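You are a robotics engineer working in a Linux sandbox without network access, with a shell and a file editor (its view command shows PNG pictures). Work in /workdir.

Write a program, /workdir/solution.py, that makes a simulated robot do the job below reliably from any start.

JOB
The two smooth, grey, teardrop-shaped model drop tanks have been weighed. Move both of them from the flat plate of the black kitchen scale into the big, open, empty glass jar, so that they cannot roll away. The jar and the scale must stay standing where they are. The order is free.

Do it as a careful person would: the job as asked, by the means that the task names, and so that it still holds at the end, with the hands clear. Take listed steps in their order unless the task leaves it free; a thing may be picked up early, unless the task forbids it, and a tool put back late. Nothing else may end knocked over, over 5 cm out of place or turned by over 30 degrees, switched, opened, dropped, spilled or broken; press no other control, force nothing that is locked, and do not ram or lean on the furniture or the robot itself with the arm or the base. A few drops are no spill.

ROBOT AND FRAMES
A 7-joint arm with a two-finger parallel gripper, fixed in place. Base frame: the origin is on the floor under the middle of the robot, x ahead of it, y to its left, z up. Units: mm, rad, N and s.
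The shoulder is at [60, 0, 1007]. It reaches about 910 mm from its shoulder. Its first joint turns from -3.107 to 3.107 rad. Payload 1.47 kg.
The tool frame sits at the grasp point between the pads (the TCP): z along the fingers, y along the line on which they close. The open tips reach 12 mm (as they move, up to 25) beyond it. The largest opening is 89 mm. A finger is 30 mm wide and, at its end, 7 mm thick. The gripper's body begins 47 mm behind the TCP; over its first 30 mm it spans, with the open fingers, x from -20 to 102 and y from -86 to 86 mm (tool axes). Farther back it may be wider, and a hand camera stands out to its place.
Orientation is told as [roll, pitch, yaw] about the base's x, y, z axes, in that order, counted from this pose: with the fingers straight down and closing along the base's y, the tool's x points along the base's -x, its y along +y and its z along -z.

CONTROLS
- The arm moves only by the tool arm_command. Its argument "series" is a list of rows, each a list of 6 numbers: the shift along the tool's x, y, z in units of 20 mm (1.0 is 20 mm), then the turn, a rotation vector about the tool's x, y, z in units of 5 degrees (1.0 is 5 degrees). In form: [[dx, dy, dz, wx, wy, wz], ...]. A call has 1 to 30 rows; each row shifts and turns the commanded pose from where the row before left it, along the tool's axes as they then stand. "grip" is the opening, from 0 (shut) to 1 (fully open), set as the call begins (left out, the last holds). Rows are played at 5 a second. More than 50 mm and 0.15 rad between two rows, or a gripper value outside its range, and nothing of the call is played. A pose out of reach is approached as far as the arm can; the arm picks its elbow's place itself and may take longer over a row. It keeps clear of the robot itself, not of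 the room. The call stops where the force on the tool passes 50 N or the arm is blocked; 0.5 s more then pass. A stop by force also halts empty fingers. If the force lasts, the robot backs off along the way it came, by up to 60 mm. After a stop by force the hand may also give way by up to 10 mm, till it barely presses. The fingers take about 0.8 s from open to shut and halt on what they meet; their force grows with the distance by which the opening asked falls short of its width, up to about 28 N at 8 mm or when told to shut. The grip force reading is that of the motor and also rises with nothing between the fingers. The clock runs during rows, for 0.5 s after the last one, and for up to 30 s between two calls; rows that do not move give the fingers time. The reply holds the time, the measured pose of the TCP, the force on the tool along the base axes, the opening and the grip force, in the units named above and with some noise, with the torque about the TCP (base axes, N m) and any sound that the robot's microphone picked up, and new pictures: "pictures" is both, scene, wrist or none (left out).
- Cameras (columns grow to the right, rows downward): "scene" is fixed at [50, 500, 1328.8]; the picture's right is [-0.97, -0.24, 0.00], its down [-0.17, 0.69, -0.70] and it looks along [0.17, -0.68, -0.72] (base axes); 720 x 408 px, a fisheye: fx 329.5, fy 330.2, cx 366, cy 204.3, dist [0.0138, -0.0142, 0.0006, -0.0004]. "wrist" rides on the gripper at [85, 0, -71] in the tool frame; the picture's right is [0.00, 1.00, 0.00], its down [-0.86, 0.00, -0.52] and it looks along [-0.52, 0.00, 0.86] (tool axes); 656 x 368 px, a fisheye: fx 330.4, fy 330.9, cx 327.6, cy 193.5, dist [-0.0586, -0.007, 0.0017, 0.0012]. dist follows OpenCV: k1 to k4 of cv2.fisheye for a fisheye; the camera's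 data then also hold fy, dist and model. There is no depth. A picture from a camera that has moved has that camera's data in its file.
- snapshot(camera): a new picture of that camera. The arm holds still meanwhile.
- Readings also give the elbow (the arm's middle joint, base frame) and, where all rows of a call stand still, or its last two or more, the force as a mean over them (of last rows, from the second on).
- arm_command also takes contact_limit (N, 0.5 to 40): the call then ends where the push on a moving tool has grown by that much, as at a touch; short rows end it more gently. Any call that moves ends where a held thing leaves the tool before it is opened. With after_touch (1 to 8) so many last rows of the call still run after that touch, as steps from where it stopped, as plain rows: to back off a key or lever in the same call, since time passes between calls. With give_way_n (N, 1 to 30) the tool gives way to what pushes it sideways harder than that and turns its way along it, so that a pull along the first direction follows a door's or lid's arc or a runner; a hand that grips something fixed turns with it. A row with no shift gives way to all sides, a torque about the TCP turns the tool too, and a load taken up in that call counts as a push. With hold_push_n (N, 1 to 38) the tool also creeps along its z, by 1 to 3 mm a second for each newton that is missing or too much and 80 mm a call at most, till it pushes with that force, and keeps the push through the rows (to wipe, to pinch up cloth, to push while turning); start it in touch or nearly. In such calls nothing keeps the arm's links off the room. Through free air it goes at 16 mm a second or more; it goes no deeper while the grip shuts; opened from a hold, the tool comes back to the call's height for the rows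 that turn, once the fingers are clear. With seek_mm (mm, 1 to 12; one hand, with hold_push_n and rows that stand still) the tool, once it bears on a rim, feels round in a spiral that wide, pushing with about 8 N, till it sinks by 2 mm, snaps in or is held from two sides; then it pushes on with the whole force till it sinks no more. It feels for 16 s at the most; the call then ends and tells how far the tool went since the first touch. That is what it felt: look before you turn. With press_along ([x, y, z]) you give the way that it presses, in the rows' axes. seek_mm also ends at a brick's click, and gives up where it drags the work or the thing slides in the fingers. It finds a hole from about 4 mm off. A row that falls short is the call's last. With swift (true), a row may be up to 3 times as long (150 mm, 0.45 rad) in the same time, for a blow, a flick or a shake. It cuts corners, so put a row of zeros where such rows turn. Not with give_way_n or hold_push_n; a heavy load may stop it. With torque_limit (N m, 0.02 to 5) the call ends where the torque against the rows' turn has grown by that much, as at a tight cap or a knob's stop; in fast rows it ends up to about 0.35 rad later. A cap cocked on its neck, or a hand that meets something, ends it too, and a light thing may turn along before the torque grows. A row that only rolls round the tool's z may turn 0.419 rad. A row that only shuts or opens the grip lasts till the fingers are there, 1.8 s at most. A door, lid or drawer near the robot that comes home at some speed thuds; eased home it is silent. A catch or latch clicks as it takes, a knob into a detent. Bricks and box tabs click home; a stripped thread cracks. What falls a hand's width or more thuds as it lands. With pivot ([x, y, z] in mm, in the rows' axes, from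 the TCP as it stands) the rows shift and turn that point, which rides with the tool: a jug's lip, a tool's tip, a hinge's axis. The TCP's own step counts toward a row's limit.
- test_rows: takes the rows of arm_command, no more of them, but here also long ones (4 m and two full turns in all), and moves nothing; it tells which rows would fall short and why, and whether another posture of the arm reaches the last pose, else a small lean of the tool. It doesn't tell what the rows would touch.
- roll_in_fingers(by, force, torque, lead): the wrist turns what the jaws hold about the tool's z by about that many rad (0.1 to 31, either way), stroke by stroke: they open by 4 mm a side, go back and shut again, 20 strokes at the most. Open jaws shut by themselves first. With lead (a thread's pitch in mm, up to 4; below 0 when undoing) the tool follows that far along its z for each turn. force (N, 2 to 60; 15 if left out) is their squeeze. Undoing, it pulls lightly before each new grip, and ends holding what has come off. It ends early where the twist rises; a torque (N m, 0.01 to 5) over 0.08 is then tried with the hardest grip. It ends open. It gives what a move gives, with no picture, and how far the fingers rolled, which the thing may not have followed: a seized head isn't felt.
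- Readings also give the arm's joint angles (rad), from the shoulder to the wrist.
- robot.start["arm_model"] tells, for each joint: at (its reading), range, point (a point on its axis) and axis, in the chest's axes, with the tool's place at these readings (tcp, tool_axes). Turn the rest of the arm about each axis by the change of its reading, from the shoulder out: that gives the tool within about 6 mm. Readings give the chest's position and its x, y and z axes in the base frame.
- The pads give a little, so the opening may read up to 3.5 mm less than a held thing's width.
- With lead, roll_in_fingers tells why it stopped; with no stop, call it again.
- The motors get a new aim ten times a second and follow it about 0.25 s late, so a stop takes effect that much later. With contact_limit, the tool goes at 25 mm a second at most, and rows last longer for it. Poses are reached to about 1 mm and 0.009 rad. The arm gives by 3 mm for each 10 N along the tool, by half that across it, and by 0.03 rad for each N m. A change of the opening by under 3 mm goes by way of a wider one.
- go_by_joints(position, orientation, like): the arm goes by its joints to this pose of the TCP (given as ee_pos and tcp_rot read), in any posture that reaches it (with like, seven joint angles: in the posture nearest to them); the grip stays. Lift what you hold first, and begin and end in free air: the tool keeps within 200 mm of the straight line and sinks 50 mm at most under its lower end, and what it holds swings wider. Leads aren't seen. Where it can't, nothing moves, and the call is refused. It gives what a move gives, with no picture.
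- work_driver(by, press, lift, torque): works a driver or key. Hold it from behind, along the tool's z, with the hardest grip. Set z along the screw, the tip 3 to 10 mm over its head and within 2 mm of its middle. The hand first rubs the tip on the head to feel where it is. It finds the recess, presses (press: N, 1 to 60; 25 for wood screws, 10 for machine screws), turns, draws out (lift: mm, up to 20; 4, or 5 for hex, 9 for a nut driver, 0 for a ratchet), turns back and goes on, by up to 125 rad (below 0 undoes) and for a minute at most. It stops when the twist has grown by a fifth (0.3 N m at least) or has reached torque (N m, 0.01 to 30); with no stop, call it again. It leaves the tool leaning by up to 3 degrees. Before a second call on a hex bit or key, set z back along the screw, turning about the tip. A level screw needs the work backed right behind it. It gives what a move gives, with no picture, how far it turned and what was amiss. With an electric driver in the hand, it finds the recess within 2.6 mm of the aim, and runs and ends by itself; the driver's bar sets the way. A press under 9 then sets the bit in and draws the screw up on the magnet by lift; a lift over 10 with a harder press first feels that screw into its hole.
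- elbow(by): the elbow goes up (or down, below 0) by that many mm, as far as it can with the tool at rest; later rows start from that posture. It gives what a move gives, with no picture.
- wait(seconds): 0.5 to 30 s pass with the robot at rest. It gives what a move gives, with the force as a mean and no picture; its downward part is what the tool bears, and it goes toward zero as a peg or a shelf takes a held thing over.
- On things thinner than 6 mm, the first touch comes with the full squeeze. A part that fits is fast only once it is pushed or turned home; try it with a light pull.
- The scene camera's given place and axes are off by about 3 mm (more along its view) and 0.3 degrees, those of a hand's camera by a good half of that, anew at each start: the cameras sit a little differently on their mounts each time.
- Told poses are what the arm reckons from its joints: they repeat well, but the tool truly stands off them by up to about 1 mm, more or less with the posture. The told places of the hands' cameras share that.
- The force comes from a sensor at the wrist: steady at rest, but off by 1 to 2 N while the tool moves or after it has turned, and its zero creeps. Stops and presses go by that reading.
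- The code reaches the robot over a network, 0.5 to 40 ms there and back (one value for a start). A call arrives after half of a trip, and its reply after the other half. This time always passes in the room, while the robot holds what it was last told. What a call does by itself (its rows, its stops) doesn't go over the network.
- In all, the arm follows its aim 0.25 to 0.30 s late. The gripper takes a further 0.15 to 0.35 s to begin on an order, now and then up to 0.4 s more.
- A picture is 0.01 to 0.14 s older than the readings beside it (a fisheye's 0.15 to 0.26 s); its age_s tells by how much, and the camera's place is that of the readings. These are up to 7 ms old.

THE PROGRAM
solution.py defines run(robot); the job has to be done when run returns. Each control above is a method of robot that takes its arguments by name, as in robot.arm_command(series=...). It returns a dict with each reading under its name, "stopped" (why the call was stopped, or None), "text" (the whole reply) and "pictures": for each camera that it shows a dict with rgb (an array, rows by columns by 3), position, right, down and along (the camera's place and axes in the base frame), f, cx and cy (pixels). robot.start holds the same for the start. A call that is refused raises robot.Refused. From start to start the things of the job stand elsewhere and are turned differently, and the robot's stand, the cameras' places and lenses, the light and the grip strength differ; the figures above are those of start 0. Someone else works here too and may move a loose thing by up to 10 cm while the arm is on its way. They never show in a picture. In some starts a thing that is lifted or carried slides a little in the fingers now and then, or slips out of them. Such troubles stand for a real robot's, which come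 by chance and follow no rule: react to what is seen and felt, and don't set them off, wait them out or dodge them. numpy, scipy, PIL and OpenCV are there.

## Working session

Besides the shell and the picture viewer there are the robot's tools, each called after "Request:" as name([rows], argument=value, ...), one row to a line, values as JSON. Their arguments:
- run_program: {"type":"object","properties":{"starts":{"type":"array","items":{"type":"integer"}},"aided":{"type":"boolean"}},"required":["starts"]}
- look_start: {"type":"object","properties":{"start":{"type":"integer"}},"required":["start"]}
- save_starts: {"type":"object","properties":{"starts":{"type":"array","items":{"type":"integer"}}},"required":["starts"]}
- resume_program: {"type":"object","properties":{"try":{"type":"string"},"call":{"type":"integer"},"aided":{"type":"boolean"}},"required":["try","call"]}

Start 0 reads:
clock: 0.0
ee_pos: [391.0, -22.3, 1107.5]
tcp_rot: [0.0, 0.0, 0.002]
wrist_force: [0.0, 0.0, 0.0]
ft_torque: [0.0, 0.0, 0.0]
width: 88.8
grip_force: 0.1
joint angles: [1.22, -0.852, -0.764, 2.051, -0.557, 1.751, -2.595]
elbow: [27.0, -196.0, 1228.8]
chest position: [-0.0, 0.0, 1006.9]
chest axes: [[1.0, 0.0004, 0.0], [-0.0004, 1.0, 0.0], [0.0, 0.0, 1.0]]
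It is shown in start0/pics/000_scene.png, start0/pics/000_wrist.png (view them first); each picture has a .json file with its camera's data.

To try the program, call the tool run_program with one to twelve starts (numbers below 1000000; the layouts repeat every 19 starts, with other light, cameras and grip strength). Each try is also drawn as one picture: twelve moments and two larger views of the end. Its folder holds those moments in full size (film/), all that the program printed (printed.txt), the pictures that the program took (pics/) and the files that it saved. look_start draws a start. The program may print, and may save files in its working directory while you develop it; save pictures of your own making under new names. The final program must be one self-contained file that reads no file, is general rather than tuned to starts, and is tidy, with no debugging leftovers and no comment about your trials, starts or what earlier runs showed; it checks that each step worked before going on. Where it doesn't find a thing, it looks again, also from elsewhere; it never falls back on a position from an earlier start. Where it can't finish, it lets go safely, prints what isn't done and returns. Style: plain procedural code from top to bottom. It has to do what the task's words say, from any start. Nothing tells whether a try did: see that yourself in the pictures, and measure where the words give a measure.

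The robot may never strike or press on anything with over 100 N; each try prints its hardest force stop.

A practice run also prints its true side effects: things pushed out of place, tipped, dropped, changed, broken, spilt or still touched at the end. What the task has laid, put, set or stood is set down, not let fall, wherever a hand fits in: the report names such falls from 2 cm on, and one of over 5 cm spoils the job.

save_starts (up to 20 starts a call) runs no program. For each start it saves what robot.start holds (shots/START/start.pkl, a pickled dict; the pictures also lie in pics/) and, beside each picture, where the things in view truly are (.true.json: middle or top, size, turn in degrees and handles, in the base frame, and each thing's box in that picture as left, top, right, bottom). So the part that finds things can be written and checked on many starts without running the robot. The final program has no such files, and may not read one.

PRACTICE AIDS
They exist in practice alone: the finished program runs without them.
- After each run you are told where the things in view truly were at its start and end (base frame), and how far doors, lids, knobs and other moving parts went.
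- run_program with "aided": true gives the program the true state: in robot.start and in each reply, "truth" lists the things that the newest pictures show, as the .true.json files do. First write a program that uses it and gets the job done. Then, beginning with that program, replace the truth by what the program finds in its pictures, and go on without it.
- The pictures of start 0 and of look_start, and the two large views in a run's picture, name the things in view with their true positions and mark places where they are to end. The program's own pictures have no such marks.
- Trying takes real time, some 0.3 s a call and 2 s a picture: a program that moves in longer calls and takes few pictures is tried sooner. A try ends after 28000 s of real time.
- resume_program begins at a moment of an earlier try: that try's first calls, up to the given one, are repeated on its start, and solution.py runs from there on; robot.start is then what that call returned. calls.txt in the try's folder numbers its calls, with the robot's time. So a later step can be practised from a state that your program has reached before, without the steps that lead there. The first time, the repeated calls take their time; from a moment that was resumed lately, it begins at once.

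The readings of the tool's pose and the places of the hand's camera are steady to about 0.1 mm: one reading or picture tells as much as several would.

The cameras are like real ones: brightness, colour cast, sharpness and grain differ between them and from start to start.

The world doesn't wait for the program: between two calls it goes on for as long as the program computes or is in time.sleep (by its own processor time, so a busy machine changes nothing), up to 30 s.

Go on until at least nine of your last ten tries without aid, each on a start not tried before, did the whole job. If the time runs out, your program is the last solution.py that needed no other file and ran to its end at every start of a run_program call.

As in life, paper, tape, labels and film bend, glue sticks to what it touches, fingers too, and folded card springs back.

```bash
cd /workdir; ls -laR . | head -50; cat start0/pics/*.json; nproc; python3 -c "import cv2, scipy, numpy; print(cv2.__version__, scipy.__version__, numpy.__version__)"; pip list 2>/dev/null
```

```text
.:
total 16
drwxr-xr-x  4 agent agent 4096 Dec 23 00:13 .
drwxr-xr-x 22 root  root  4096 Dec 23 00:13 ..
drwxr-xr-x  2 agent agent 4096 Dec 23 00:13 pics
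drwxr-xr-x  3 agent agent 4096 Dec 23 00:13 start0

./pics:
total 8
drwxr-xr-x 2 agent agent 4096 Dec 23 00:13 .
drwxr-xr-x 4 agent agent 4096 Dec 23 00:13 ..

./start0:
total 12
drwxr-xr-x 3 agent agent 4096 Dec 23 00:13 .
drwxr-xr-x 4 agent agent 4096 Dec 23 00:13 ..
drwxr-xr-x 2 agent agent 4096 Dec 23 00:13 pics

./start0/pics:
total 728
drwxr-xr-x 2 agent agent   4096 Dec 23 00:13 .
drwxr-xr-x 3 agent agent   4096 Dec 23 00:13 ..
-rw-r--r-- 1 agent agent    273 Jan  1  1970 000_scene.json
-rw-r--r-- 1 agent agent 336376 Jan  1  1970 000_scene.png
-rw-r--r-- 1 agent agent    268 Jan  1  1970 000_wrist.json
-rw-r--r-- 1 agent agent 387114 Jan  1  1970 000_wrist.png
{"position": [50.0, 500.0, 1328.8], "right": [-0.9707, -0.2404, 0.0], "down": [-0.1721, 0.6948, -0.6984], "along": [0.1679, -0.6779, -0.7157], "f": 329.5, "cx": 366.0, "cy": 204.3, "fy": 330.2, "dist": [0.0138, -0.0142, 0.0006, -0.0004], "model": "fisheye", "age_s": 0.191}{"position": [306.4, -22.2, 1176.9], "right": [-0.0004, 1.0, 0.0004], "down": [0.8566, 0.0001, 0.5159], "along": [0.5159, 0.0005, -0.8566], "f": 330.4, "cx": 327.6, "cy": 193.5, "fy": 330.9, "dist": [-0.0586, -0.007, 0.0017, 0.0012], "model": "fisheye", "age_s": 0.23}2
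4.12.0 1.16.1 2.3.5
```

View /workdir/start0/pics/000_scene.png

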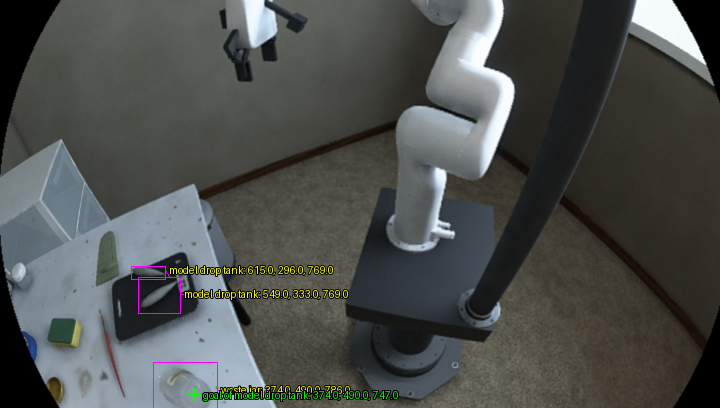

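View /workdir/start0/pics/000_wrist.png

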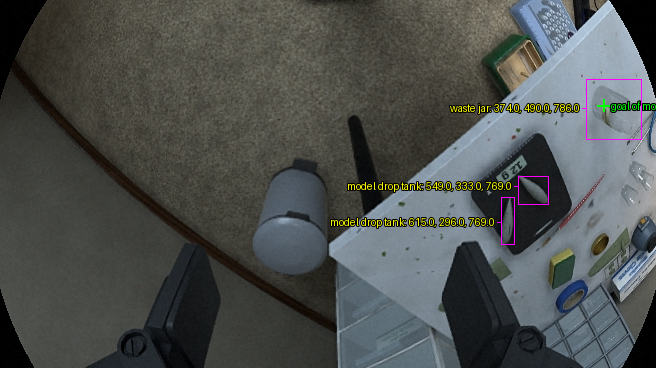

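Request:
save_starts(starts=[0,1,2,3,4,5,6,7,8,9,10,11,12,13,14,15,16,17,18,19])

```text
shots/0: start.pkl, pics/000_scene.true.json, pics/000_wrist.true.json
shots/1: start.pkl, pics/000_scene.true.json, pics/000_wrist.true.json
shots/2: start.pkl, pics/000_scene.true.json, pics/000_wrist.true.json
shots/3: start.pkl, pics/000_scene.true.json, pics/000_wrist.true.json
shots/4: start.pkl, pics/000_scene.true.json, pics/000_wrist.true.json
shots/5: start.pkl, pics/000_scene.true.json, pics/000_wrist.true.json
shots/6: start.pkl, pics/000_scene.true.json, pics/000_wrist.true.json
shots/7: start.pkl, pics/000_scene.true.json, pics/000_wrist.true.json
shots/8: start.pkl, pics/000_scene.true.json, pics/000_wrist.true.json
shots/9: start.pkl, pics/000_scene.true.json, pics/000_wrist.true.json
shots/10: start.pkl, pics/000_scene.true.json, pics/000_wrist.true.json
shots/11: start.pkl, pics/000_scene.true.json, pics/000_wrist.true.json
shots/12: start.pkl, pics/000_scene.true.json, pics/000_wrist.true.json
shots/13: start.pkl, pics/000_scene.true.json, pics/000_wrist.true.json
shots/14: start.pkl, pics/000_scene.true.json, pics/000_wrist.true.json
shots/15: start.pkl, pics/000_scene.true.json, pics/000_wrist.true.json
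shots/16: start.pkl, pics/000_scene.true.json, pics/000_wrist.true.json
shots/17: start.pkl, pics/000_scene.true.json, pics/000_wrist.true.json
shots/18: start.pkl, pics/000_scene.true.json, pics/000_wrist.true.json
shots/19: start.pkl, pics/000_scene.true.json, pics/000_wrist.true.json
```

```bash
cd /workdir; ls -R shots/0; cat shots/0/pics/*.true.json; python3 -c "
import pickle
d=pickle.load(open('shots/0/start.pkl','rb'))
for k,v in d.items():
    if k=='pictures':
        for c,p in v.items(): print(c,{a:(b if a!='rgb' else (b.shape,b.dtype)) for a,b in p.items()})
    else: print(k,repr(v))
"
python3 -c "
import pickle,json
for s in range(20):
    d=pickle.load(open(f'shots/{s}/start.pkl','rb'))
    print(s,d['ee_pos'],d['tcp_rot'],d['chest position'],d['pictures']['scene']['position'],d['pictures']['scene']['along'], d['joint angles'])
    for c in ['scene','wrist']:
        print('  ',c,json.load(open(f'shots/{s}/pics/000_{c}.true.json')))
"
```

```text
shots/0:
pics
start.pkl

shots/0/pics:
000_scene.json
000_scene.png
000_scene.true.json
000_wrist.json
000_wrist.png
000_wrist.true.json
{"time_s": 0.0, "things": [{"name": "model drop tank", "centre": [549.0, 333.0, 769.0], "size": [103.0, 20.0, 24.0], "yaw": -120.0, "tilt": 1, "foot_top_z": [757.0, 782.0], "box": [138, 277, 180, 313]}, {"name": "waste jar", "centre": [374.0, 490.0, 786.0], "size": [68.0, 68.0, 92.0], "yaw": 48.0, "tilt": 0, "foot_top_z": [740.0, 832.0], "box": [153, 362, 217, 418]}, {"name": "model drop tank", "centre": [615.0, 296.0, 769.0], "size": [102.0, 20.0, 24.0], "yaw": -167.0, "tilt": 1, "foot_top_z": [757.0, 782.0], "box": [131, 266, 165, 279]}]}{"time_s": 0.0, "things": [{"name": "model drop tank", "centre": [549.0, 333.0, 769.0], "size": [103.0, 20.0, 24.0], "yaw": -120.0, "tilt":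 1, "foot_top_z": [757.0, 782.0], "box": [518, 176, 548, 204]}, {"name": "waste jar", "centre": [374.0, 490.0, 786.0], "size": [68.0, 68.0, 92.0], "yaw": 48.0, "tilt": 0, "foot_top_z": [740.0, 832.0], "box": [586, 79, 641, 139]}, {"name": "model drop tank", "centre": [615.0, 296.0, 769.0], "size": [102.0, 20.0, 24.0], "yaw": -167.0, "tilt": 1, "foot_top_z": [757.0, 782.0], "box": [501, 197, 514, 244]}]}stopped None
text 'clock: 0.0\nee_pos: [391.0, -22.3, 1107.5]\ntcp_rot: [0.0, 0.0, 0.002]\nwrist_force: [0.0, 0.0, 0.0]\nft_torque: [0.0, 0.0, 0.0]\nwidth: 88.8\ngrip_force: 0.1\njoint angles: [1.22, -0.852, -0.764, 2.051, -0.557, 1.751, -2.595]\nelbow: [27.0, -196.0, 1228.8]\nchest position: [-0.0, 0.0, 1006.9]\nchest axes: [[1.0, 0.0004, 0.0], [-0.0004, 1.0, 0.0], [0.0, 0.0, 1.0]]'
clock 0.0
ee_pos [391.0, -22.3, 1107.5]
tcp_rot [0.0, 0.0, 0.002]
wrist_force [0.0, 0.0, 0.0]
ft_torque [0.0, 0.0, 0.0]
width 88.8
grip_force 0.1
joint angles [1.22, -0.852, -0.764, 2.051, -0.557, 1.751, -2.595]
elbow [27.0, -196.0, 1228.8]
chest position [-0.0, 0.0, 1006.9]
chest axes [[1.0, 0.0004, 0.0], [-0.0004, 1.0, 0.0], [0.0, 0.0, 1.0]]
scene {'position': array([  50. ,  500. , 1328.8]), 'right': array([-0.9707, -0.2404,  0.    ]), 'down': array([-0.1721,  0.6948, -0.6984]), 'along': array([ 0.1679, -0.6779, -0.7157]), 'f': 329.5, 'cx': 366.0, 'cy': 204.3, 'fy': 330.2, 'dist': array([ 0.0138, -0.0142,  0.0006, -0.0004]), 'model': 'fisheye', 'age_s': 0.191, 'rgb': ((408, 720, 3), dtype('uint8'))}
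wrist {'position': array([ 306.4,  -22.2, 1176.9]), 'right': array([-4.e-04,  1.e+00,  4.e-04]), 'down': array([8.566e-01, 1.000e-04, 5.159e-01]), 'along': array([ 5.159e-01,  5.000e-04, -8.566e-01]), 'f': 330.4, 'cx': 327.6, 'cy': 193.5, 'fy': 330.9, 'dist': array([-0.0586, -0.007 ,  0.0017,  0.0012]), 'model': 'fisheye', 'age_s': 0.23, 'rgb': ((368, 656, 3), dtype('uint8'))}
arm_model {'at': [1.22051, -0.85137, -0.76445, 2.05024, -0.55676, 1.74969, -2.596], 'range': [[-3.05433, 3.05433], [-2.02458, 2.05949], [-3.05433, 3.05433], [-0.05236, 3.15905], [-3.05433, 3.05433], [-1.65806, 3.10669], [-3.05433, 3.05433]], 'point': [[60.0, 0.0, 0.0], [60.0, 0.0, 0.0], [-15.6, -207.0, 193.1], [27.1, -196.0, 221.6], [326.3, -61.9, 347.2], [326.3, -61.9, 347.2], [391.2, -22.4, 250.2]], 'axis': [[0.0, 0.0, 1.0], [-0.9393, 0.3432, 0.0], [-0.2581, -0.7065, 0.659], [-0.5215, 0.6761, 0.5206], [0.8407, 0.5115, 0.1778], [-0.5199, 0.8542, 0.0007], [-0.0005, 0.0004, -1.0]], 'slides': [False, False, False, False, False, False, False], 'tcp': [391.1, -22.3, 100.4], 'tool_axes': [[-1.0, -0.0011, 0.0005], [-0.0011, 1.0, 0.0004], [-0.0005, 0.0004, -1.0]]}
0 [391.0, -22.3, 1107.5] [0.0, 0.0, 0.002] [-0.0, 0.0, 1006.9] [  50.   500.  1328.8] [ 0.1679 -0.6779 -0.7157] [1.22, -0.852, -0.764, 2.051, -0.557, 1.751, -2.595]
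   scene {'time_s': 0.0, 'things': [{'name': 'model drop tank', 'centre': [549.0, 333.0, 769.0], 'size': [103.0, 20.0, 24.0], 'yaw': -120.0, 'tilt': 1, 'foot_top_z': [757.0, 782.0], 'box': [138, 277, 180, 313]}, {'name': 'waste jar', 'centre': [374.0, 490.0, 786.0], 'size': [68.0, 68.0, 92.0], 'yaw': 48.0, 'tilt': 0, 'foot_top_z': [740.0, 832.0], 'box': [153, 362, 217, 418]}, {'name': 'model drop tank', 'centre': [615.0, 296.0, 769.0], 'size': [102.0, 20.0, 24.0], 'yaw': -167.0, 'tilt': 1, 'foot_top_z': [757.0, 782.0], 'box': [131, 266, 165, 279]}]}
   wrist {'time_s': 0.0, 'things': [{'name': 'model drop tank', 'centre': [549.0, 333.0, 769.0], 'size': [103.0, 20.0, 24.0], 'yaw': -120.0, 'tilt': 1, 'foot_top_z': [757.0, 782.0], 'box': [518, 176, 548, 204]}, {'name': 'waste jar', 'centre': [374.0, 490.0, 786.0], 'size': [68.0, 68.0, 92.0], 'yaw': 48.0, 'tilt': 0, 'foot_top_z': [740.0, 832.0], 'box': [586, 79, 641, 139]}, {'name': 'model drop tank', 'centre': [615.0, 296.0, 769.0], 'size': [102.0, 20.0, 24.0], 'yaw': -167.0, 'tilt': 1, 'foot_top_z': [757.0, 782.0], 'box': [501, 197, 514, 244]}]}
1 [391.6, 5.6, 1091.2] [0.0, 0.0, 0.0] [0.1, 0.0, 1006.8] [  50.   650.  1488.7] [ 0.8404  0.2052 -0.5016] [1.429, -0.974, -0.801, 2.087, -0.654, 1.796, -2.407]
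   scene {'time_s': 0.0, 'things': [{'name': 'model drop tank', 'centre': [529.0, 379.0, 769.0], 'size': [103.0, 20.0, 24.0], 'yaw': -119.0, 'tilt': 1, 'foot_top_z': [757.0, 782.0], 'box': [494, 357, 535, 387]}, {'name': 'waste jar', 'centre': [453.0, 509.0, 786.0], 'size': [68.0, 68.0, 92.0], 'yaw': 149.0, 'tilt': 0, 'foot_top_z': [740.0, 832.0], 'box': [447, 368, 486, 412]}, {'name': 'model drop tank', 'centre': [587.0, 284.0, 769.0], 'size': [102.0, 20.0, 24.0], 'yaw': -61.0, 'tilt': 1, 'foot_top_z': [757.0, 782.0], 'box': [531, 348, 558, 364]}, {'name': 'kitchen scale tare button', 'centre': [558.0, 240.0, 759.0], 'handles': [[558.0, 240.0, 761.0]], 'moves': 'slides', 'axis': [0.0, 0.0, -1.0], 'now': -0.0, 'shut_open': [0.0, 2.0], 'box': [556, 362, 564, 370]}]}
   wrist {'time_s': 0.0, 'things': [{'name': 'model drop tank', 'centre': [529.0, 379.0, 769.0], 'size': [103.0, 20.0, 24.0], 'yaw': -119.0, 'tilt': 1, 'foot_top_z': [757.0, 782.0], 'box': [534, 170, 564, 200]}, {'name': 'waste jar', 'centre': [453.0, 509.0, 786.0], 'size': [68.0, 68.0, 92.0], 'yaw': 149.0, 'tilt': 0, 'foot_top_z': [740.0, 832.0], 'box': [583, 124, 634, 182]}, {'name': 'model drop tank', 'centre': [587.0, 284.0, 769.0], 'size': [102.0, 20.0, 24.0], 'yaw': -61.0, 'tilt': 1, 'foot_top_z': [757.0, 782.0], 'box': [471, 201, 523, 229]}, {'name': 'kitchen scale tare button', 'centre': [558.0, 240.0, 759.0], 'handles': [[558.0, 240.0, 761.0]], 'moves': 'slides', 'axis': [0.0, 0.0, -1.0], 'now': -0.0, 'shut_open': [0.0, 2.0], 'box': [472, 192, 482, 203]}]}
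2 [113.6, 464.5, 1098.0] [0.0, 0.0, 0.0] [0.2, -0.0, 1007.0] [  50.   650.  1488.8] [-0.0987 -0.4969 -0.8622] [1.436, -0.033, 0.019, 1.702, 0.0, 1.471, -1.686]
   scene {'time_s': 0.0, 'things': [{'name': 'model drop tank', 'centre': [551.0, 414.0, 769.0], 'size': [103.0, 20.0, 24.0], 'yaw': -157.0, 'tilt': 1, 'foot_top_z': [757.0, 782.0], 'box': [136, 288, 172, 316]}, {'name': 'waste jar', 'centre': [364.0, 545.0, 786.0], 'size': [68.0, 68.0, 92.0], 'yaw': 137.0, 'tilt': 0, 'foot_top_z': [740.0, 832.0], 'box': [194, 330, 239, 367]}, {'name': 'model drop tank', 'centre': [554.0, 310.0, 769.0], 'size': [102.0, 20.0, 24.0], 'yaw': 28.0, 'tilt': 1, 'foot_top_z': [757.0, 782.0], 'box': [140, 252, 170, 278]}]}
   wrist {'time_s': 0.0, 'things': [{'name': 'model drop tank', 'centre': [551.0, 414.0, 769.0], 'size': [103.0, 20.0, 24.0], 'yaw': -157.0, 'tilt': 1, 'foot_top_z': [757.0, 782.0], 'box': [288, 301, 314, 331]}, {'name': 'waste jar', 'centre': [364.0, 545.0, 786.0], 'size': [68.0, 68.0, 92.0], 'yaw': 137.0, 'tilt': 0, 'foot_top_z': [740.0, 832.0], 'box': [355, 218, 404, 288]}, {'name': 'model drop tank', 'centre': [554.0, 310.0, 769.0], 'size': [102.0, 20.0, 24.0], 'yaw': 28.0, 'tilt': 1, 'foot_top_z': [757.0, 782.0], 'box': [233, 300, 265, 329]}]}
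3 [391.3, -14.9, 1058.1] [0.0, -0.002, 0.0] [0.0, -0.1, 1007.0] [ 220.  -500.  1328.8] [0.5705 0.8176 0.0782] [1.421, -1.084, -0.841, 2.178, -0.742, 1.787, -2.4]
   scene {'time_s': 0.0, 'things': [{'name': 'model drop tank', 'centre': [522.0, 328.0, 769.0], 'size': [103.0, 20.0, 24.0], 'yaw': 7.0, 'tilt': 1, 'foot_top_z': [757.0, 782.0], 'box': [272, 413, 305, 429]}, {'name': 'waste jar', 'centre': [437.0, 508.0, 786.0], 'size': [68.0, 68.0, 92.0], 'yaw': -129.0, 'tilt': 0, 'foot_top_z': [740.0, 832.0], 'box': [231, 378, 257, 413]}, {'name': 'model drop tank', 'centre': [611.0, 312.0, 769.0], 'size': [102.0, 20.0, 24.0], 'yaw': -135.0, 'tilt': 1, 'foot_top_z': [757.0, 782.0], 'box': [311, 407, 325, 426]}, {'name': 'kitchen scale tare button', 'centre': [558.0, 240.0, 759.0], 'handles': [[558.0, 240.0, 761.0]], 'moves': 'slides', 'axis': [0.0, 0.0, -1.0], 'now': -0.0, 'shut_open': [0.0, 2.0]}]}
   wrist {'time_s': 0.0, 'things': [{'name': 'model drop tank', 'centre': [522.0, 328.0, 769.0], 'size': [103.0, 20.0, 24.0], 'yaw': 7.0, 'tilt': 1, 'foot_top_z': [757.0, 782.0], 'box': [540, 162, 557, 220]}, {'name': 'waste jar', 'centre': [437.0, 508.0, 786.0], 'size': [68.0, 68.0, 92.0], 'yaw': -129.0, 'tilt': 0, 'foot_top_z': [740.0, 832.0], 'box': [601, 124, 651, 184]}, {'name': 'model drop tank', 'centre': [611.0, 312.0, 769.0], 'size': [102.0, 20.0, 24.0], 'yaw': -135.0, 'tilt': 1, 'foot_top_z': [757.0, 782.0], 'box': [512, 220, 537, 257]}, {'name': 'kitchen scale tare button', 'centre': [558.0, 240.0, 759.0], 'handles': [[558.0, 240.0, 761.0]], 'moves': 'slides', 'axis': [0.0, 0.0, -1.0], 'now': -0.0, 'shut_open': [0.0, 2.0], 'box': [491, 205, 502, 216]}]}
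4 [391.4, 14.5, 1113.0] [0.002, -0.002, -0.002] [-0.1, 0.0, 1007.0] [  50.   650.  1488.8] [-0.2523 -0.4983 -0.8295] [1.477, -0.951, -0.782, 2.019, -0.637, 1.841, -2.384]
   scene {'time_s': 0.0, 'things': [{'name': 'model drop tank', 'centre': [549.0, 315.0, 769.0], 'size': [103.0, 20.0, 24.0], 'yaw': -121.0, 'tilt': 1, 'foot_top_z': [757.0, 782.0], 'box': [118, 313, 143, 358]}, {'name': 'waste jar', 'centre': [461.0, 478.0, 786.0], 'size': [68.0, 68.0, 92.0], 'yaw': 46.0, 'tilt': 0, 'foot_top_z': [740.0, 832.0], 'box': [142, 366, 194, 408]}, {'name': 'model drop tank', 'centre': [622.0, 263.0, 769.0], 'size': [102.0, 20.0, 24.0], 'yaw': -99.0, 'tilt': 1, 'foot_top_z': [757.0, 782.0], 'box': [100, 305, 116, 345]}, {'name': 'kitchen scale tare button', 'centre': [593.0, 204.0, 759.0], 'handles': [[593.0, 204.0, 761.0]], 'moves': 'slides', 'axis': [0.0, 0.0, -1.0], 'now': -0.0, 'shut_open': [0.0, 2.0], 'box': [112, 299, 118, 307]}]}
   wrist {'time_s': 0.0, 'things': [{'name': 'model drop tank', 'centre': [549.0, 315.0, 769.0], 'size': [103.0, 20.0, 24.0], 'yaw': -121.0, 'tilt': 1, 'foot_top_z': [757.0, 782.0], 'box': [489, 173, 524, 204]}, {'name': 'waste jar', 'centre': [461.0, 478.0, 786.0], 'size': [68.0, 68.0, 92.0], 'yaw': 46.0, 'tilt': 0, 'foot_top_z': [740.0, 832.0], 'box': [562, 121, 614, 180]}, {'name': 'model drop tank', 'centre': [622.0, 263.0, 769.0], 'size': [102.0, 20.0, 24.0], 'yaw': -99.0, 'tilt': 1, 'foot_top_z': [757.0, 782.0], 'box': [447, 220, 495, 235]}, {'name': 'kitchen scale tare button', 'centre': [593.0, 204.0, 759.0], 'handles': [[593.0, 204.0, 761.0]], 'moves': 'slides', 'axis': [0.0, 0.0, -1.0], 'now': -0.0, 'shut_open': [0.0, 2.0], 'box': [437, 205, 448, 215]}]}
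5 [389.9, -37.0, 1072.7] [0.002, 0.0, 0.002] [-0.1, 0.1, 1006.9] [  50.   500.  1328.8] [ 0.6467 -0.7373 -0.1952] [1.168, -0.899, -0.799, 2.157, -0.599, 1.679, -2.618]
   scene {'time_s': 0.0, 'things': [{'name': 'model drop tank', 'centre': [541.0, 316.0, 769.0], 'size': [103.0, 20.0, 24.0], 'yaw': -137.0, 'tilt': 1, 'foot_top_z': [757.0, 782.0], 'box': [224, 414, 271, 431]}, {'name': 'waste jar', 'centre': [266.0, 471.0, 786.0], 'size': [68.0, 68.0, 92.0], 'yaw': 155.0, 'tilt': 0, 'foot_top_z': [740.0, 832.0], 'box': [223, 518, 297, 572]}, {'name': 'model drop tank', 'centre': [646.0, 304.0, 769.0], 'size': [102.0, 20.0, 24.0], 'yaw': -145.0, 'tilt': 1, 'foot_top_z': [757.0, 782.0], 'box': [209, 387, 248, 402]}]}
   wrist {'time_s': 0.0, 'things': [{'name': 'model drop tank', 'centre': [541.0, 316.0, 769.0], 'size': [103.0, 20.0, 24.0], 'yaw': -137.0, 'tilt': 1, 'foot_top_z': [757.0, 782.0], 'box': [533, 179, 553, 219]}, {'name': 'waste jar', 'centre': [266.0, 471.0, 786.0], 'size': [68.0, 68.0, 92.0], 'yaw': 155.0, 'tilt': 0, 'foot_top_z': [740.0, 832.0], 'box': [597, 18, 663, 97]}, {'name': 'model drop tank', 'centre': [646.0, 304.0, 769.0], 'size': [102.0, 20.0, 24.0], 'yaw': -145.0, 'tilt': 1, 'foot_top_z': [757.0, 782.0], 'box': [511, 230, 529, 268]}]}
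6 [372.3, 329.9, 1079.1] [0.0, 0.0, 0.002] [-0.0, -0.1, 1006.9] [ 220.  -650.  1328.7] [-0.0319  0.6632 -0.7478] [0.791, -0.084, 0.021, 1.813, 0.002, 1.412, -2.332]
   scene {'time_s': 0.0, 'things': [{'name': 'model drop tank', 'centre': [656.0, 405.0, 769.0], 'size': [103.0, 20.0, 24.0], 'yaw': -160.0, 'tilt': 1, 'foot_top_z': [757.0, 782.0], 'box': [487, 89, 510, 98]}, {'name': 'waste jar', 'centre': [484.0, 588.0, 786.0], 'size': [68.0, 68.0, 92.0], 'yaw': -125.0, 'tilt': 0, 'foot_top_z': [740.0, 832.0], 'box': [437, 53, 457, 77]}, {'name': 'model drop tank', 'centre': [705.0, 290.0, 769.0], 'size': [102.0, 20.0, 24.0], 'yaw': 41.0, 'tilt': 1, 'foot_top_z': [757.0, 782.0], 'box': [512, 108, 526, 118]}, {'name': 'kitchen scale tare button', 'centre': [629.0, 240.0, 759.0], 'handles': [[629.0, 240.0, 761.0]], 'moves': 'slides', 'axis': [0.0, 0.0, -1.0], 'now': -0.0, 'shut_open': [0.0, 2.0]}, {'name': 'kitchen scale', 'centre': [650.0, 340.0, 749.0], 'size': [170.0, 220.0, 18.0], 'yaw': -45.0, 'tilt': 0, 'foot_top_z': [740.0, 758.0], 'box': [466, 86, 534, 129]}]}
   wrist {'time_s': 0.0, 'things': [{'name': 'model drop tank', 'centre': [656.0, 405.0, 769.0], 'size': [103.0, 20.0, 24.0], 'yaw': -160.0, 'tilt': 1, 'foot_top_z': [757.0, 782.0], 'box': [363, 243, 384, 288]}, {'name': 'waste jar', 'centre': [484.0, 588.0, 786.0], 'size': [68.0, 68.0, 92.0], 'yaw': -125.0, 'tilt': 0, 'foot_top_z': [740.0, 832.0], 'box': [474, 145, 536, 217]}, {'name': 'model drop tank', 'centre': [705.0, 290.0, 769.0], 'size': [102.0, 20.0, 24.0], 'yaw': 41.0, 'tilt': 1, 'foot_top_z': [757.0, 782.0], 'box': [282, 270, 323, 301]}, {'name': 'kitchen scale tare button', 'centre': [629.0, 240.0, 759.0], 'handles': [[629.0, 240.0, 761.0]], 'moves': 'slides', 'axis': [0.0, 0.0, -1.0], 'now': -0.0,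 'shut_open': [0.0, 2.0], 'box': [264, 245, 276, 254]}, {'name': 'kitchen scale', 'centre': [650.0, 340.0, 749.0], 'size': [170.0, 220.0, 18.0], 'yaw': -45.0, 'tilt': 0, 'foot_top_z': [740.0, 758.0], 'box': [252, 191, 410, 307]}]}
7 [348.3, 305.0, 1101.4] [0.0, -0.002, 0.002] [0.0, 0.2, 1006.9] [  50.   650.  1328.8] [-0.0461 -0.8513 -0.5226] [0.77, -0.195, 0.038, 1.864, 0.007, 1.471, -2.335]
   scene {'time_s': 0.0, 'things': [{'name': 'model drop tank', 'centre': [571.0, 381.0, 769.0], 'size': [103.0, 20.0, 24.0], 'yaw': -64.0, 'tilt': 1, 'foot_top_z': [757.0, 782.0], 'box': [104, 349, 128, 394]}, {'name': 'waste jar', 'centre': [291.0, 392.0, 786.0], 'size': [68.0, 68.0, 92.0], 'yaw': 131.0, 'tilt': 0, 'foot_top_z': [740.0, 832.0], 'box': [199, 363, 253, 422]}, {'name': 'model drop tank', 'centre': [576.0, 271.0, 769.0], 'size': [102.0, 20.0, 24.0], 'yaw': 156.0, 'tilt': 1, 'foot_top_z': [757.0, 782.0], 'box': [121, 323, 144, 343]}, {'name': 'kitchen scale tare button', 'centre': [522.0, 205.0, 759.0], 'handles': [[522.0, 205.0, 761.0]], 'moves': 'slides', 'axis': [0.0, 0.0, -1.0], 'now': -0.0, 'shut_open': [0.0, 2.0], 'box': [157, 313, 165, 321]}, {'name': 'kitchen scale', 'centre': [544.0, 304.0, 749.0], 'size': [170.0, 220.0, 18.0], 'yaw': -45.0, 'tilt': 0, 'foot_top_z': [740.0, 758.0], 'box': [87, 294, 204, 421]}]}
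< truncated lines 51-65 >
...yaw': -33.0, 'tilt': 1, 'foot_top_z': [757.0, 782.0], 'box': [424, 408, 452, 418]}, {'name': 'waste jar', 'centre': [385.0, 392.0, 786.0], 'size': [68.0, 68.0, 92.0], 'yaw': -172.0, 'tilt': 0, 'foot_top_z': [740.0, 832.0], 'box': [366, 398, 384, 425]}, {'name': 'model drop tank', 'centre': [531.0, 234.0, 769.0], 'size': [102.0, 20.0, 24.0], 'yaw': -159.0, 'tilt': 1, 'foot_top_z': [757.0, 782.0], 'box': [418, 422, 440, 435]}, {'name': 'kitchen scale tare button', 'centre': [523.0, 204.0, 759.0], 'handles': [[523.0, 204.0, 761.0]], 'moves': 'slides', 'axis': [0.0, 0.0, -1.0], 'now': -0.0, 'shut_open': [0.0, 2.0]}, {'name': 'kitchen scale', 'centre': [544.0, 304.0, 749.0], 'size': [170.0, 220.0, 18.0], 'yaw': -45.0, 'tilt': 0, 'foot_top_z': [740.0, 758.0], 'box': [391, 401, 454, 444]}]}
   wrist {'time_s': 0.0, 'things': [{'name': 'model drop tank', 'centre': [604.0, 312.0, 769.0], 'size': [103.0, 20.0, 24.0], 'yaw': -33.0, 'tilt': 1, 'foot_top_z': [757.0, 782.0], 'box': [362, 221, 403, 263]}, {'name': 'waste jar', 'centre': [385.0, 392.0, 786.0], 'size': [68.0, 68.0, 92.0], 'yaw': -172.0, 'tilt': 0, 'foot_top_z': [740.0, 832.0], 'box': [421, 81, 491, 151]}, {'name': 'model drop tank', 'centre': [531.0, 234.0, 769.0], 'size': [102.0, 20.0, 24.0], 'yaw': -159.0, 'tilt': 1, 'foot_top_z': [757.0, 782.0], 'box': [319, 176, 345, 232]}, {'name': 'kitchen scale tare button', 'centre': [523.0, 204.0, 759.0], 'handles': [[523.0, 204.0, 761.0]], 'moves': 'slides', 'axis': [0.0, 0.0, -1.0], 'now': -0.0, 'shut_open': [0.0, 2.0], 'box': [305, 192, 317, 202]}, {'name': 'kitchen scale', 'centre': [544.0, 304.0, 749.0], 'size': [170.0, 220.0, 18.0], 'yaw': -45.0, 'tilt': 0, 'foot_top_z': [740.0, 758.0], 'box': [293, 127, 453, 270]}]}
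13 [466.1, 258.1, 1066.6] [0.0, 0.0, 0.0] [-0.1, 0.1, 1007.1] [ 220.   500.  1328.8] [ 0.8497 -0.5001 -0.1669] [0.506, 0.007, 0.059, 1.747, 0.0, 1.388, -2.576]
   scene {'time_s': 0.0, 'things': [{'name': 'model drop tank', 'centre': [585.0, 341.0, 769.0], 'size': [103.0, 20.0, 24.0], 'yaw': -48.0, 'tilt': 1, 'foot_top_z': [757.0, 782.0], 'box': [327, 447, 352, 487]}, {'name': 'waste jar', 'centre': [372.0, 415.0, 786.0], 'size': [68.0, 68.0, 92.0], 'yaw': -53.0, 'tilt': 0, 'foot_top_z': [740.0, 832.0], 'box': [336, 541, 392, 576]}, {'name': 'model drop tank', 'centre': [566.0, 253.0, 769.0], 'size': [102.0, 20.0, 24.0], 'yaw': 43.0, 'tilt': 1, 'foot_top_z': [757.0, 782.0], 'box': [361, 449, 413, 464]}, {'name': 'kitchen scale tare button', 'centre': [522.0, 205.0, 759.0], 'handles': [[522.0, 205.0, 761.0]], 'moves': 'slides', 'axis': [0.0, 0.0, -1.0], 'now': -0.0, 'shut_open': [0.0, 2.0], 'box': [415, 458, 425, 466]}, {'name': 'kitchen scale', 'centre': [544.0, 304.0, 749.0], 'size': [170.0, 220.0, 18.0], 'yaw': -45.0, 'tilt': 0, 'foot_top_z': [740.0, 758.0], 'box': [291, 434, 436, 520]}, {'name': 'art brush', 'centre': [580.0, 467.0, 745.0], 'size': [225.0, 9.0, 10.0], 'yaw': -37.0, 'tilt': 0, 'foot_top_z': [740.0, 750.0], 'box': [229, 443, 315, 550]}, {'name': 'left model wing', 'centre': [779.0, 257.0, 747.0], 'size': [180.0, 86.0, 16.0], 'yaw': -45.0, 'tilt': 4, 'foot_top_z': [737.0, 758.0], 'box': [301, 379, 356, 433]}]}
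   wrist {'time_s': 0.0, 'things': [{'name': 'model drop tank', 'centre': [585.0, 341.0, 769.0], 'size': [103.0, 20.0, 24.0], 'yaw': -48.0, 'tilt': 1, 'foot_top_z': [757.0, 782.0], 'box': [358, 155, 422, 204]}, {'name': 'waste jar', 'centre': [372.0, 415.0, 786.0], 'size': [68.0, 68.0, 92.0], 'yaw': -53.0, 'tilt': 0, 'foot_top_z': [740.0, 832.0], 'box': [423, -17, 518, 61]}, {'name': 'model drop tank', 'centre': [566.0, 253.0, 769.0], 'size': [102.0, 20.0, 24.0], 'yaw': 43.0, 'tilt': 1, 'foot_top_z': [757.0, 782.0], 'box': [292, 138, 348, 192]}, {'name': 'kitchen scale tare button', 'centre': [522.0, 205.0, 759.0], 'handles': [[522.0, 205.0, 761.0]], 'moves': 'slides', 'axis': [0.0, 0.0, -1.0], 'now': -0.0, 'shut_open': [0.0, 2.0], 'box': [274, 126, 290, 140]}, {'name': 'kitchen scale', 'centre': [544.0, 304.0, 749.0], 'size': [170.0, 220.0, 18.0], 'yaw': -45.0, 'tilt': 0, 'foot_top_z': [740.0, 758.0], 'box': [258, 46, 456, 230]}, {'name': 'art brush', 'centre': [580.0, 467.0, 745.0], 'size': [225.0, 9.0, 10.0], 'yaw': -37.0, 'tilt': 0, 'foot_top_z': [740.0, 750.0], 'box': [417, 106, 524, 224]}, {'name': 'left model wing', 'centre': [779.0, 257.0, 747.0], 'size': [180.0, 86.0, 16.0], 'yaw': -45.0, 'tilt': 4, 'foot_top_z': [737.0, 758.0], 'box': [282, 231, 381, 300]}]}
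14 [106.5, 443.6, 1130.4] [-0.002, 0.0, 0.002] [0.0, 0.0, 1007.2] [ 400.   650.  1488.8] [-0.4803 -0.0939 -0.8721] [1.415, -0.087, 0.047, 1.669, 0.003, 1.56, -1.681]
   scene {'time_s': 0.0, 'things': [{'name': 'model drop tank', 'centre': [528.0, 428.0, 769.0], 'size': [103.0, 20.0, 24.0], 'yaw': 97.0, 'tilt': 1, 'foot_top_z': [757.0, 782.0], 'box': [230, 394, 276, 410]}, {'name': 'waste jar', 'centre': [281.0, 672.0, 786.0], 'size': [68.0, 68.0, 92.0], 'yaw': -148.0, 'tilt': 0, 'foot_top_z': [740.0, 832.0], 'box': [370, 301, 404, 337]}, {'name': 'model drop tank', 'centre': [580.0, 368.0, 769.0], 'size': [102.0, 20.0, 24.0], 'yaw': 45.0, 'tilt': 1, 'foot_top_z': [757.0, 782.0], 'box': [211, 395, 235, 435]}]}
   wrist {'time_s': 0.0, 'things': [{'name': 'model drop tank', 'centre': [528.0, 428.0, 769.0], 'size': [103.0, 20.0, 24.0], 'yaw': 97.0, 'tilt': 1, 'foot_top_z': [757.0, 782.0], 'box': [295, 293, 347, 305]}, {'name': 'waste jar', 'centre': [281.0, 672.0, 786.0], 'size': [68.0, 68.0, 92.0], 'yaw': -148.0, 'tilt': 0, 'foot_top_z': [740.0, 832.0], 'box': [445, 166, 498, 231]}, {'name': 'model drop tank', 'centre': [580.0, 368.0, 769.0], 'size': [102.0, 20.0, 24.0], 'yaw': 45.0, 'tilt': 1, 'foot_top_z': [757.0, 782.0], 'box': [274, 301, 311, 324]}]}
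15 [375.6, 197.6, 1103.9] [0.0, 0.0, 0.0] [0.1, 0.1, 1006.8] [ 220.   650.  1488.7] [-0.0383 -0.1828 -0.9824] [1.021, -0.38, -0.363, 1.997, -0.133, 1.503, -2.452]
   scene {'time_s': 0.0, 'things': [{'name': 'model drop tank', 'centre': [553.0, 393.0, 769.0], 'size': [103.0, 20.0, 24.0], 'yaw': -118.0, 'tilt': 1, 'foot_top_z': [757.0, 782.0], 'box': [201, 167, 217, 206]}, {'name': 'waste jar', 'centre': [326.0, 581.0, 786.0], 'size': [68.0, 68.0, 92.0], 'yaw': -107.0, 'tilt': 0, 'foot_top_z': [740.0, 832.0], 'box': [292, 229, 328, 262]}, {'name': 'model drop tank', 'centre': [578.0, 270.0, 769.0], 'size': [102.0, 20.0, 24.0], 'yaw': -109.0, 'tilt': 1, 'foot_top_z': [757.0, 782.0], 'box': [192, 125, 204, 162]}, {'name': 'kitchen scale tare button', 'centre': [558.0, 240.0, 759.0], 'handles': [[558.0, 240.0, 761.0]], 'moves': 'slides', 'axis': [0.0, 0.0, -1.0], 'now': -0.0, 'shut_open': [0.0, 2.0]}, {'name': 'kitchen scale', 'centre': [580.0, 340.0, 749.0], 'size': [170.0, 220.0, 18.0], 'yaw': -45.0, 'tilt': 0, 'foot_top_z': [740.0, 758.0], 'box': [160, 120, 249, 223]}]}
   wrist {'time_s': 0.0, 'things': [{'name': 'model drop tank', 'centre': [553.0, 393.0, 769.0], 'size': [103.0, 20.0, 24.0], 'yaw': -118.0, 'tilt': 1, 'foot_top_z': [757.0, 782.0], 'box': [426, 189, 474, 219]}, {'name': 'waste jar', 'centre': [326.0, 581.0, 786.0], 'size': [68.0, 68.0, 92.0], 'yaw': -107.0, 'tilt': 0, 'foot_top_z': [740.0, 832.0], 'box': [542, 49, 612, 115]}, {'name': 'model drop tank', 'centre': [578.0, 270.0, 769.0], 'size': [102.0, 20.0, 24.0], 'yaw': -109.0, 'tilt': 1, 'foot_top_z': [757.0, 782.0], 'box': [341, 208, 404, 230]}, {'name': 'kitchen scale tare button', 'centre': [558.0, 240.0, 759.0], 'handles': [[558.0, 240.0, 761.0]], 'moves': 'slides', 'axis': [0.0, 0.0, -1.0], 'now':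 -0.0, 'shut_open': [0.0, 2.0], 'box': [348, 198, 360, 210]}, {'name': 'kitchen scale', 'centre': [580.0, 340.0, 749.0], 'size': [170.0, 220.0, 18.0], 'yaw': -45.0, 'tilt': 0, 'foot_top_z': [740.0, 758.0], 'box': [333, 135, 483, 274]}]}
16 [365.1, 317.6, 1106.3] [0.0, 0.0, 0.001] [0.0, -0.0, 1007.1] [  50.   500.  1328.7] [ 0.0933 -0.4544 -0.8859] [0.799, -0.122, 0.005, 1.775, 0.002, 1.487, -2.339]
   scene {'time_s': 0.0, 'things': [{'name': 'model drop tank', 'centre': [541.0, 367.0, 769.0], 'size': [103.0, 20.0, 24.0], 'yaw': 158.0, 'tilt': 1, 'foot_top_z': [757.0, 782.0], 'box': [142, 220, 168, 247]}, {'name': 'waste jar', 'centre': [381.0, 535.0, 786.0], 'size': [68.0, 68.0, 92.0], 'yaw': -52.0, 'tilt': 0, 'foot_top_z': [740.0, 832.0], 'box': [152, 308, 211, 355]}, {'name': 'model drop tank', 'centre': [481.0, 297.0, 769.0], 'size': [102.0, 20.0, 24.0], 'yaw': 131.0, 'tilt': 1, 'foot_top_z': [757.0, 782.0], 'box': [180, 191, 192, 230]}, {'name': 'kitchen scale tare button', 'centre': [522.0, 205.0, 759.0], 'handles': [[522.0, 205.0, 761.0]], 'moves': 'slides', 'axis': [0.0, 0.0, -1.0], 'now': -0.0, 'shut_open': [0.0, 2.0]}, {'name': 'kitchen scale', 'centre': [544.0, 304.0, 749.0], 'size': [170.0, 220.0, 18.0], 'yaw': -45.0, 'tilt': 0, 'foot_top_z': [740.0, 758.0], 'box': [127, 162, 218, 268]}, {'name': 'art brush', 'centre': [580.0, 467.0, 745.0], 'size': [225.0, 9.0, 10.0], 'yaw': -37.0, 'tilt': 0, 'foot_top_z': [740.0, 750.0], 'box': [117, 237, 152, 318]}]}
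   wrist {'time_s': 0.0, 'things': [{'name': 'model drop tank', 'centre': [541.0, 367.0, 769.0], 'size': [103.0, 20.0, 24.0], 'yaw': 158.0, 'tilt': 1, 'foot_top_z': [757.0, 782.0], 'box': [347, 174, 379, 230]}, {'name': 'waste jar', 'centre': [381.0, 535.0, 786.0], 'size': [68.0, 68.0, 92.0], 'yaw': -52.0, 'tilt': 0, 'foot_top_z': [740.0, 832.0], 'box': [456, 76, 527, 144]}, {'name': 'model drop tank', 'centre': [481.0, 297.0, 769.0], 'size': [102.0, 20.0, 24.0], 'yaw': 131.0, 'tilt': 1, 'foot_top_z': [757.0, 782.0], 'box': [288, 145, 342, 189]}, {'name': 'kitchen scale tare button', 'centre': [522.0, 205.0, 759.0], 'handles': [[522.0, 205.0, 761.0]], 'moves': 'slides', 'axis': [0.0, 0.0, -1.0], 'now': -0.0, 'shut_open': [0.0, 2.0], 'box': [248, 185, 259, 195]}, {'name': 'kitchen scale', 'centre': [544.0, 304.0, 749.0], 'size': [170.0, 220.0, 18.0], 'yaw': -45.0, 'tilt': 0, 'foot_top_z': [740.0, 758.0], 'box': [238, 120, 403, 263]}, {'name': 'art brush', 'centre': [580.0, 467.0, 745.0], 'size': [225.0, 9.0, 10.0], 'yaw': -37.0, 'tilt': 0, 'foot_top_z': [740.0, 750.0], 'box': [375, 164, 468, 258]}]}
17 [128.0, 460.2, 1132.4] [-0.001, 0.002, -0.001] [-0.1, 0.1, 1007.0] [ 220.   500.  1488.7] [-0.2507 -0.4003 -0.8814] [1.41, -0.017, 0.012, 1.587, 0.002, 1.576, -1.717]
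   scene {'time_s': 0.0, 'things': [{'name': 'model drop tank', 'centre': [588.0, 300.0, 769.0], 'size': [103.0, 20.0, 24.0], 'yaw': 136.0, 'tilt': 1, 'foot_top_z': [757.0, 782.0], 'box': [164, 351, 200, 371]}, {'name': 'waste jar', 'centre': [394.0, 343.0, 786.0], 'size': [68.0, 68.0, 92.0], 'yaw': -130.0, 'tilt': 0, 'foot_top_z': [740.0, 832.0], 'box': [234, 324, 277, 360]}, {'name': 'model drop tank', 'centre': [663.0, 362.0, 769.0], 'size': [102.0, 20.0, 24.0], 'yaw': 113.0, 'tilt': 1, 'foot_top_z': [757.0, 782.0], 'box': [154, 382, 183, 413]}]}
   wrist {'time_s': 0.0, 'things': [{'name': 'model drop tank', 'centre': [588.0, 300.0, 769.0], 'size': [103.0, 20.0, 24.0], 'yaw': 136.0, 'tilt': 1, 'foot_top_z': [757.0, 782.0], 'box': [238, 294, 269, 319]}, {'name': 'waste jar', 'centre': [394.0, 343.0, 786.0], 'size': [68.0, 68.0, 92.0], 'yaw': -130.0, 'tilt': 0, 'foot_top_z': [740.0, 832.0], 'box': [235, 212, 282, 275]}, {'name': 'model drop tank', 'centre': [663.0, 362.0, 769.0], 'size': [102.0, 20.0, 24.0], 'yaw': 113.0, 'tilt': 1, 'foot_top_z': [757.0, 782.0], 'box': [265, 322, 303, 336]}]}
18 [389.2, 41.1, 1086.0] [-0.002, 0.0, -0.002] [0.0, -0.1, 1007.1] [ 220.   650.  1488.8] [-0.2267 -0.2451 -0.9426] [1.325, -0.824, -0.759, 2.126, -0.534, 1.667, -2.443]
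   scene {'time_s': 0.0, 'things': [{'name': 'model drop tank', 'centre': [633.0, 372.0, 769.0], 'size': [103.0, 20.0, 24.0], 'yaw': -112.0, 'tilt': 1, 'foot_top_z': [757.0, 782.0], 'box': [155, 312, 170, 354]}, {'name': 'waste jar', 'centre': [300.0, 488.0, 786.0], 'size': [68.0, 68.0, 92.0], 'yaw': -143.0, 'tilt': 0, 'foot_top_z': [740.0, 832.0], 'box': [267, 267, 305, 301]}, {'name': 'model drop tank', 'centre': [662.0, 267.0, 769.0], 'size': [102.0, 20.0, 24.0], 'yaw': 54.0, 'tilt': 1, 'foot_top_z': [757.0, 782.0], 'box': [130, 285, 143, 326]}, {'name': 'kitchen scale tare button', 'centre': [593.0, 205.0, 759.0], 'handles': [[593.0, 205.0, 761.0]], 'moves': 'slides', 'axis': [0.0, 0.0, -1.0], 'now': -0.0, 'shut_open': [0.0, 2.0], 'box': [140, 267, 146, 275]}]}
   wrist {'time_s': 0.0, 'things': [{'name': 'model drop tank', 'centre': [633.0, 372.0, 769.0], 'size': [103.0, 20.0, 24.0], 'yaw': -112.0, 'tilt': 1, 'foot_top_z': [757.0, 782.0], 'box': [494, 229, 532, 252]}, {'name': 'waste jar', 'centre': [300.0, 488.0, 786.0], 'size': [68.0, 68.0, 92.0], 'yaw': -143.0, 'tilt': 0, 'foot_top_z': [740.0, 832.0], 'box': [575, 32, 645, 106]}, {'name': 'model drop tank', 'centre': [662.0, 267.0, 769.0], 'size': [102.0, 20.0, 24.0], 'yaw': 54.0, 'tilt': 1, 'foot_top_z': [757.0, 782.0], 'box': [441, 243, 459, 259]}, {'name': 'kitchen scale tare button', 'centre': [593.0, 205.0, 759.0], 'handles': [[593.0, 205.0, 761.0]], 'moves': 'slides', 'axis': [0.0, 0.0, -1.0], 'now': -0.0, 'shut_open': [0.0, 2.0], 'box': [427, 216, 439, 226]}]}
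19 [85.7, 521.8, 1058.0] [0.0, 0.0, 0.0] [-0.1, 0.0, 1007.0] [ 400.  -650.  1328.8] [0.112  0.9936 0.0149] [1.513, 0.148, 0.009, 1.599, -0.002, 1.395, -1.62]
   scene {'time_s': 0.0, 'things': [{'name': 'model drop tank', 'centre': [549.0, 333.0, 769.0], 'size': [103.0, 20.0, 24.0], 'yaw': -120.0, 'tilt': 1, 'foot_top_z': [757.0, 782.0], 'box': [373, 372, 385, 386]}, {'name': 'waste jar', 'centre': [374.0, 490.0, 786.0], 'size': [68.0, 68.0, 92.0], 'yaw': 48.0, 'tilt': 0, 'foot_top_z': [740.0, 832.0], 'box': [316, 342, 335, 371]}, {'name': 'model drop tank', 'centre': [615.0, 296.0, 769.0], 'size': [102.0, 20.0, 24.0], 'yaw': -167.0, 'tilt': 1, 'foot_top_z': [757.0, 782.0], 'box': [386, 377, 415, 387]}]}
   wrist {'time_s': 0.0, 'things': [{'name': 'model drop tank', 'centre': [549.0, 333.0, 769.0], 'size': [103.0, 20.0, 24.0], 'yaw': -120.0, 'tilt': 1, 'foot_top_z': [757.0, 782.0], 'box': [212, 325, 257, 345]}, {'name': 'waste jar', 'centre': [374.0, 490.0, 786.0], 'size': [68.0, 68.0, 92.0], 'yaw': 48.0, 'tilt': 0, 'foot_top_z': [740.0, 832.0], 'box': [283, 251, 331, 321]}, {'name': 'model drop tank', 'centre': [615.0, 296.0, 769.0], 'size': [102.0, 20.0, 24.0], 'yaw': -167.0, 'tilt': 1, 'foot_top_z': [757.0, 782.0], 'box': [214, 336, 236, 361]}]}
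```

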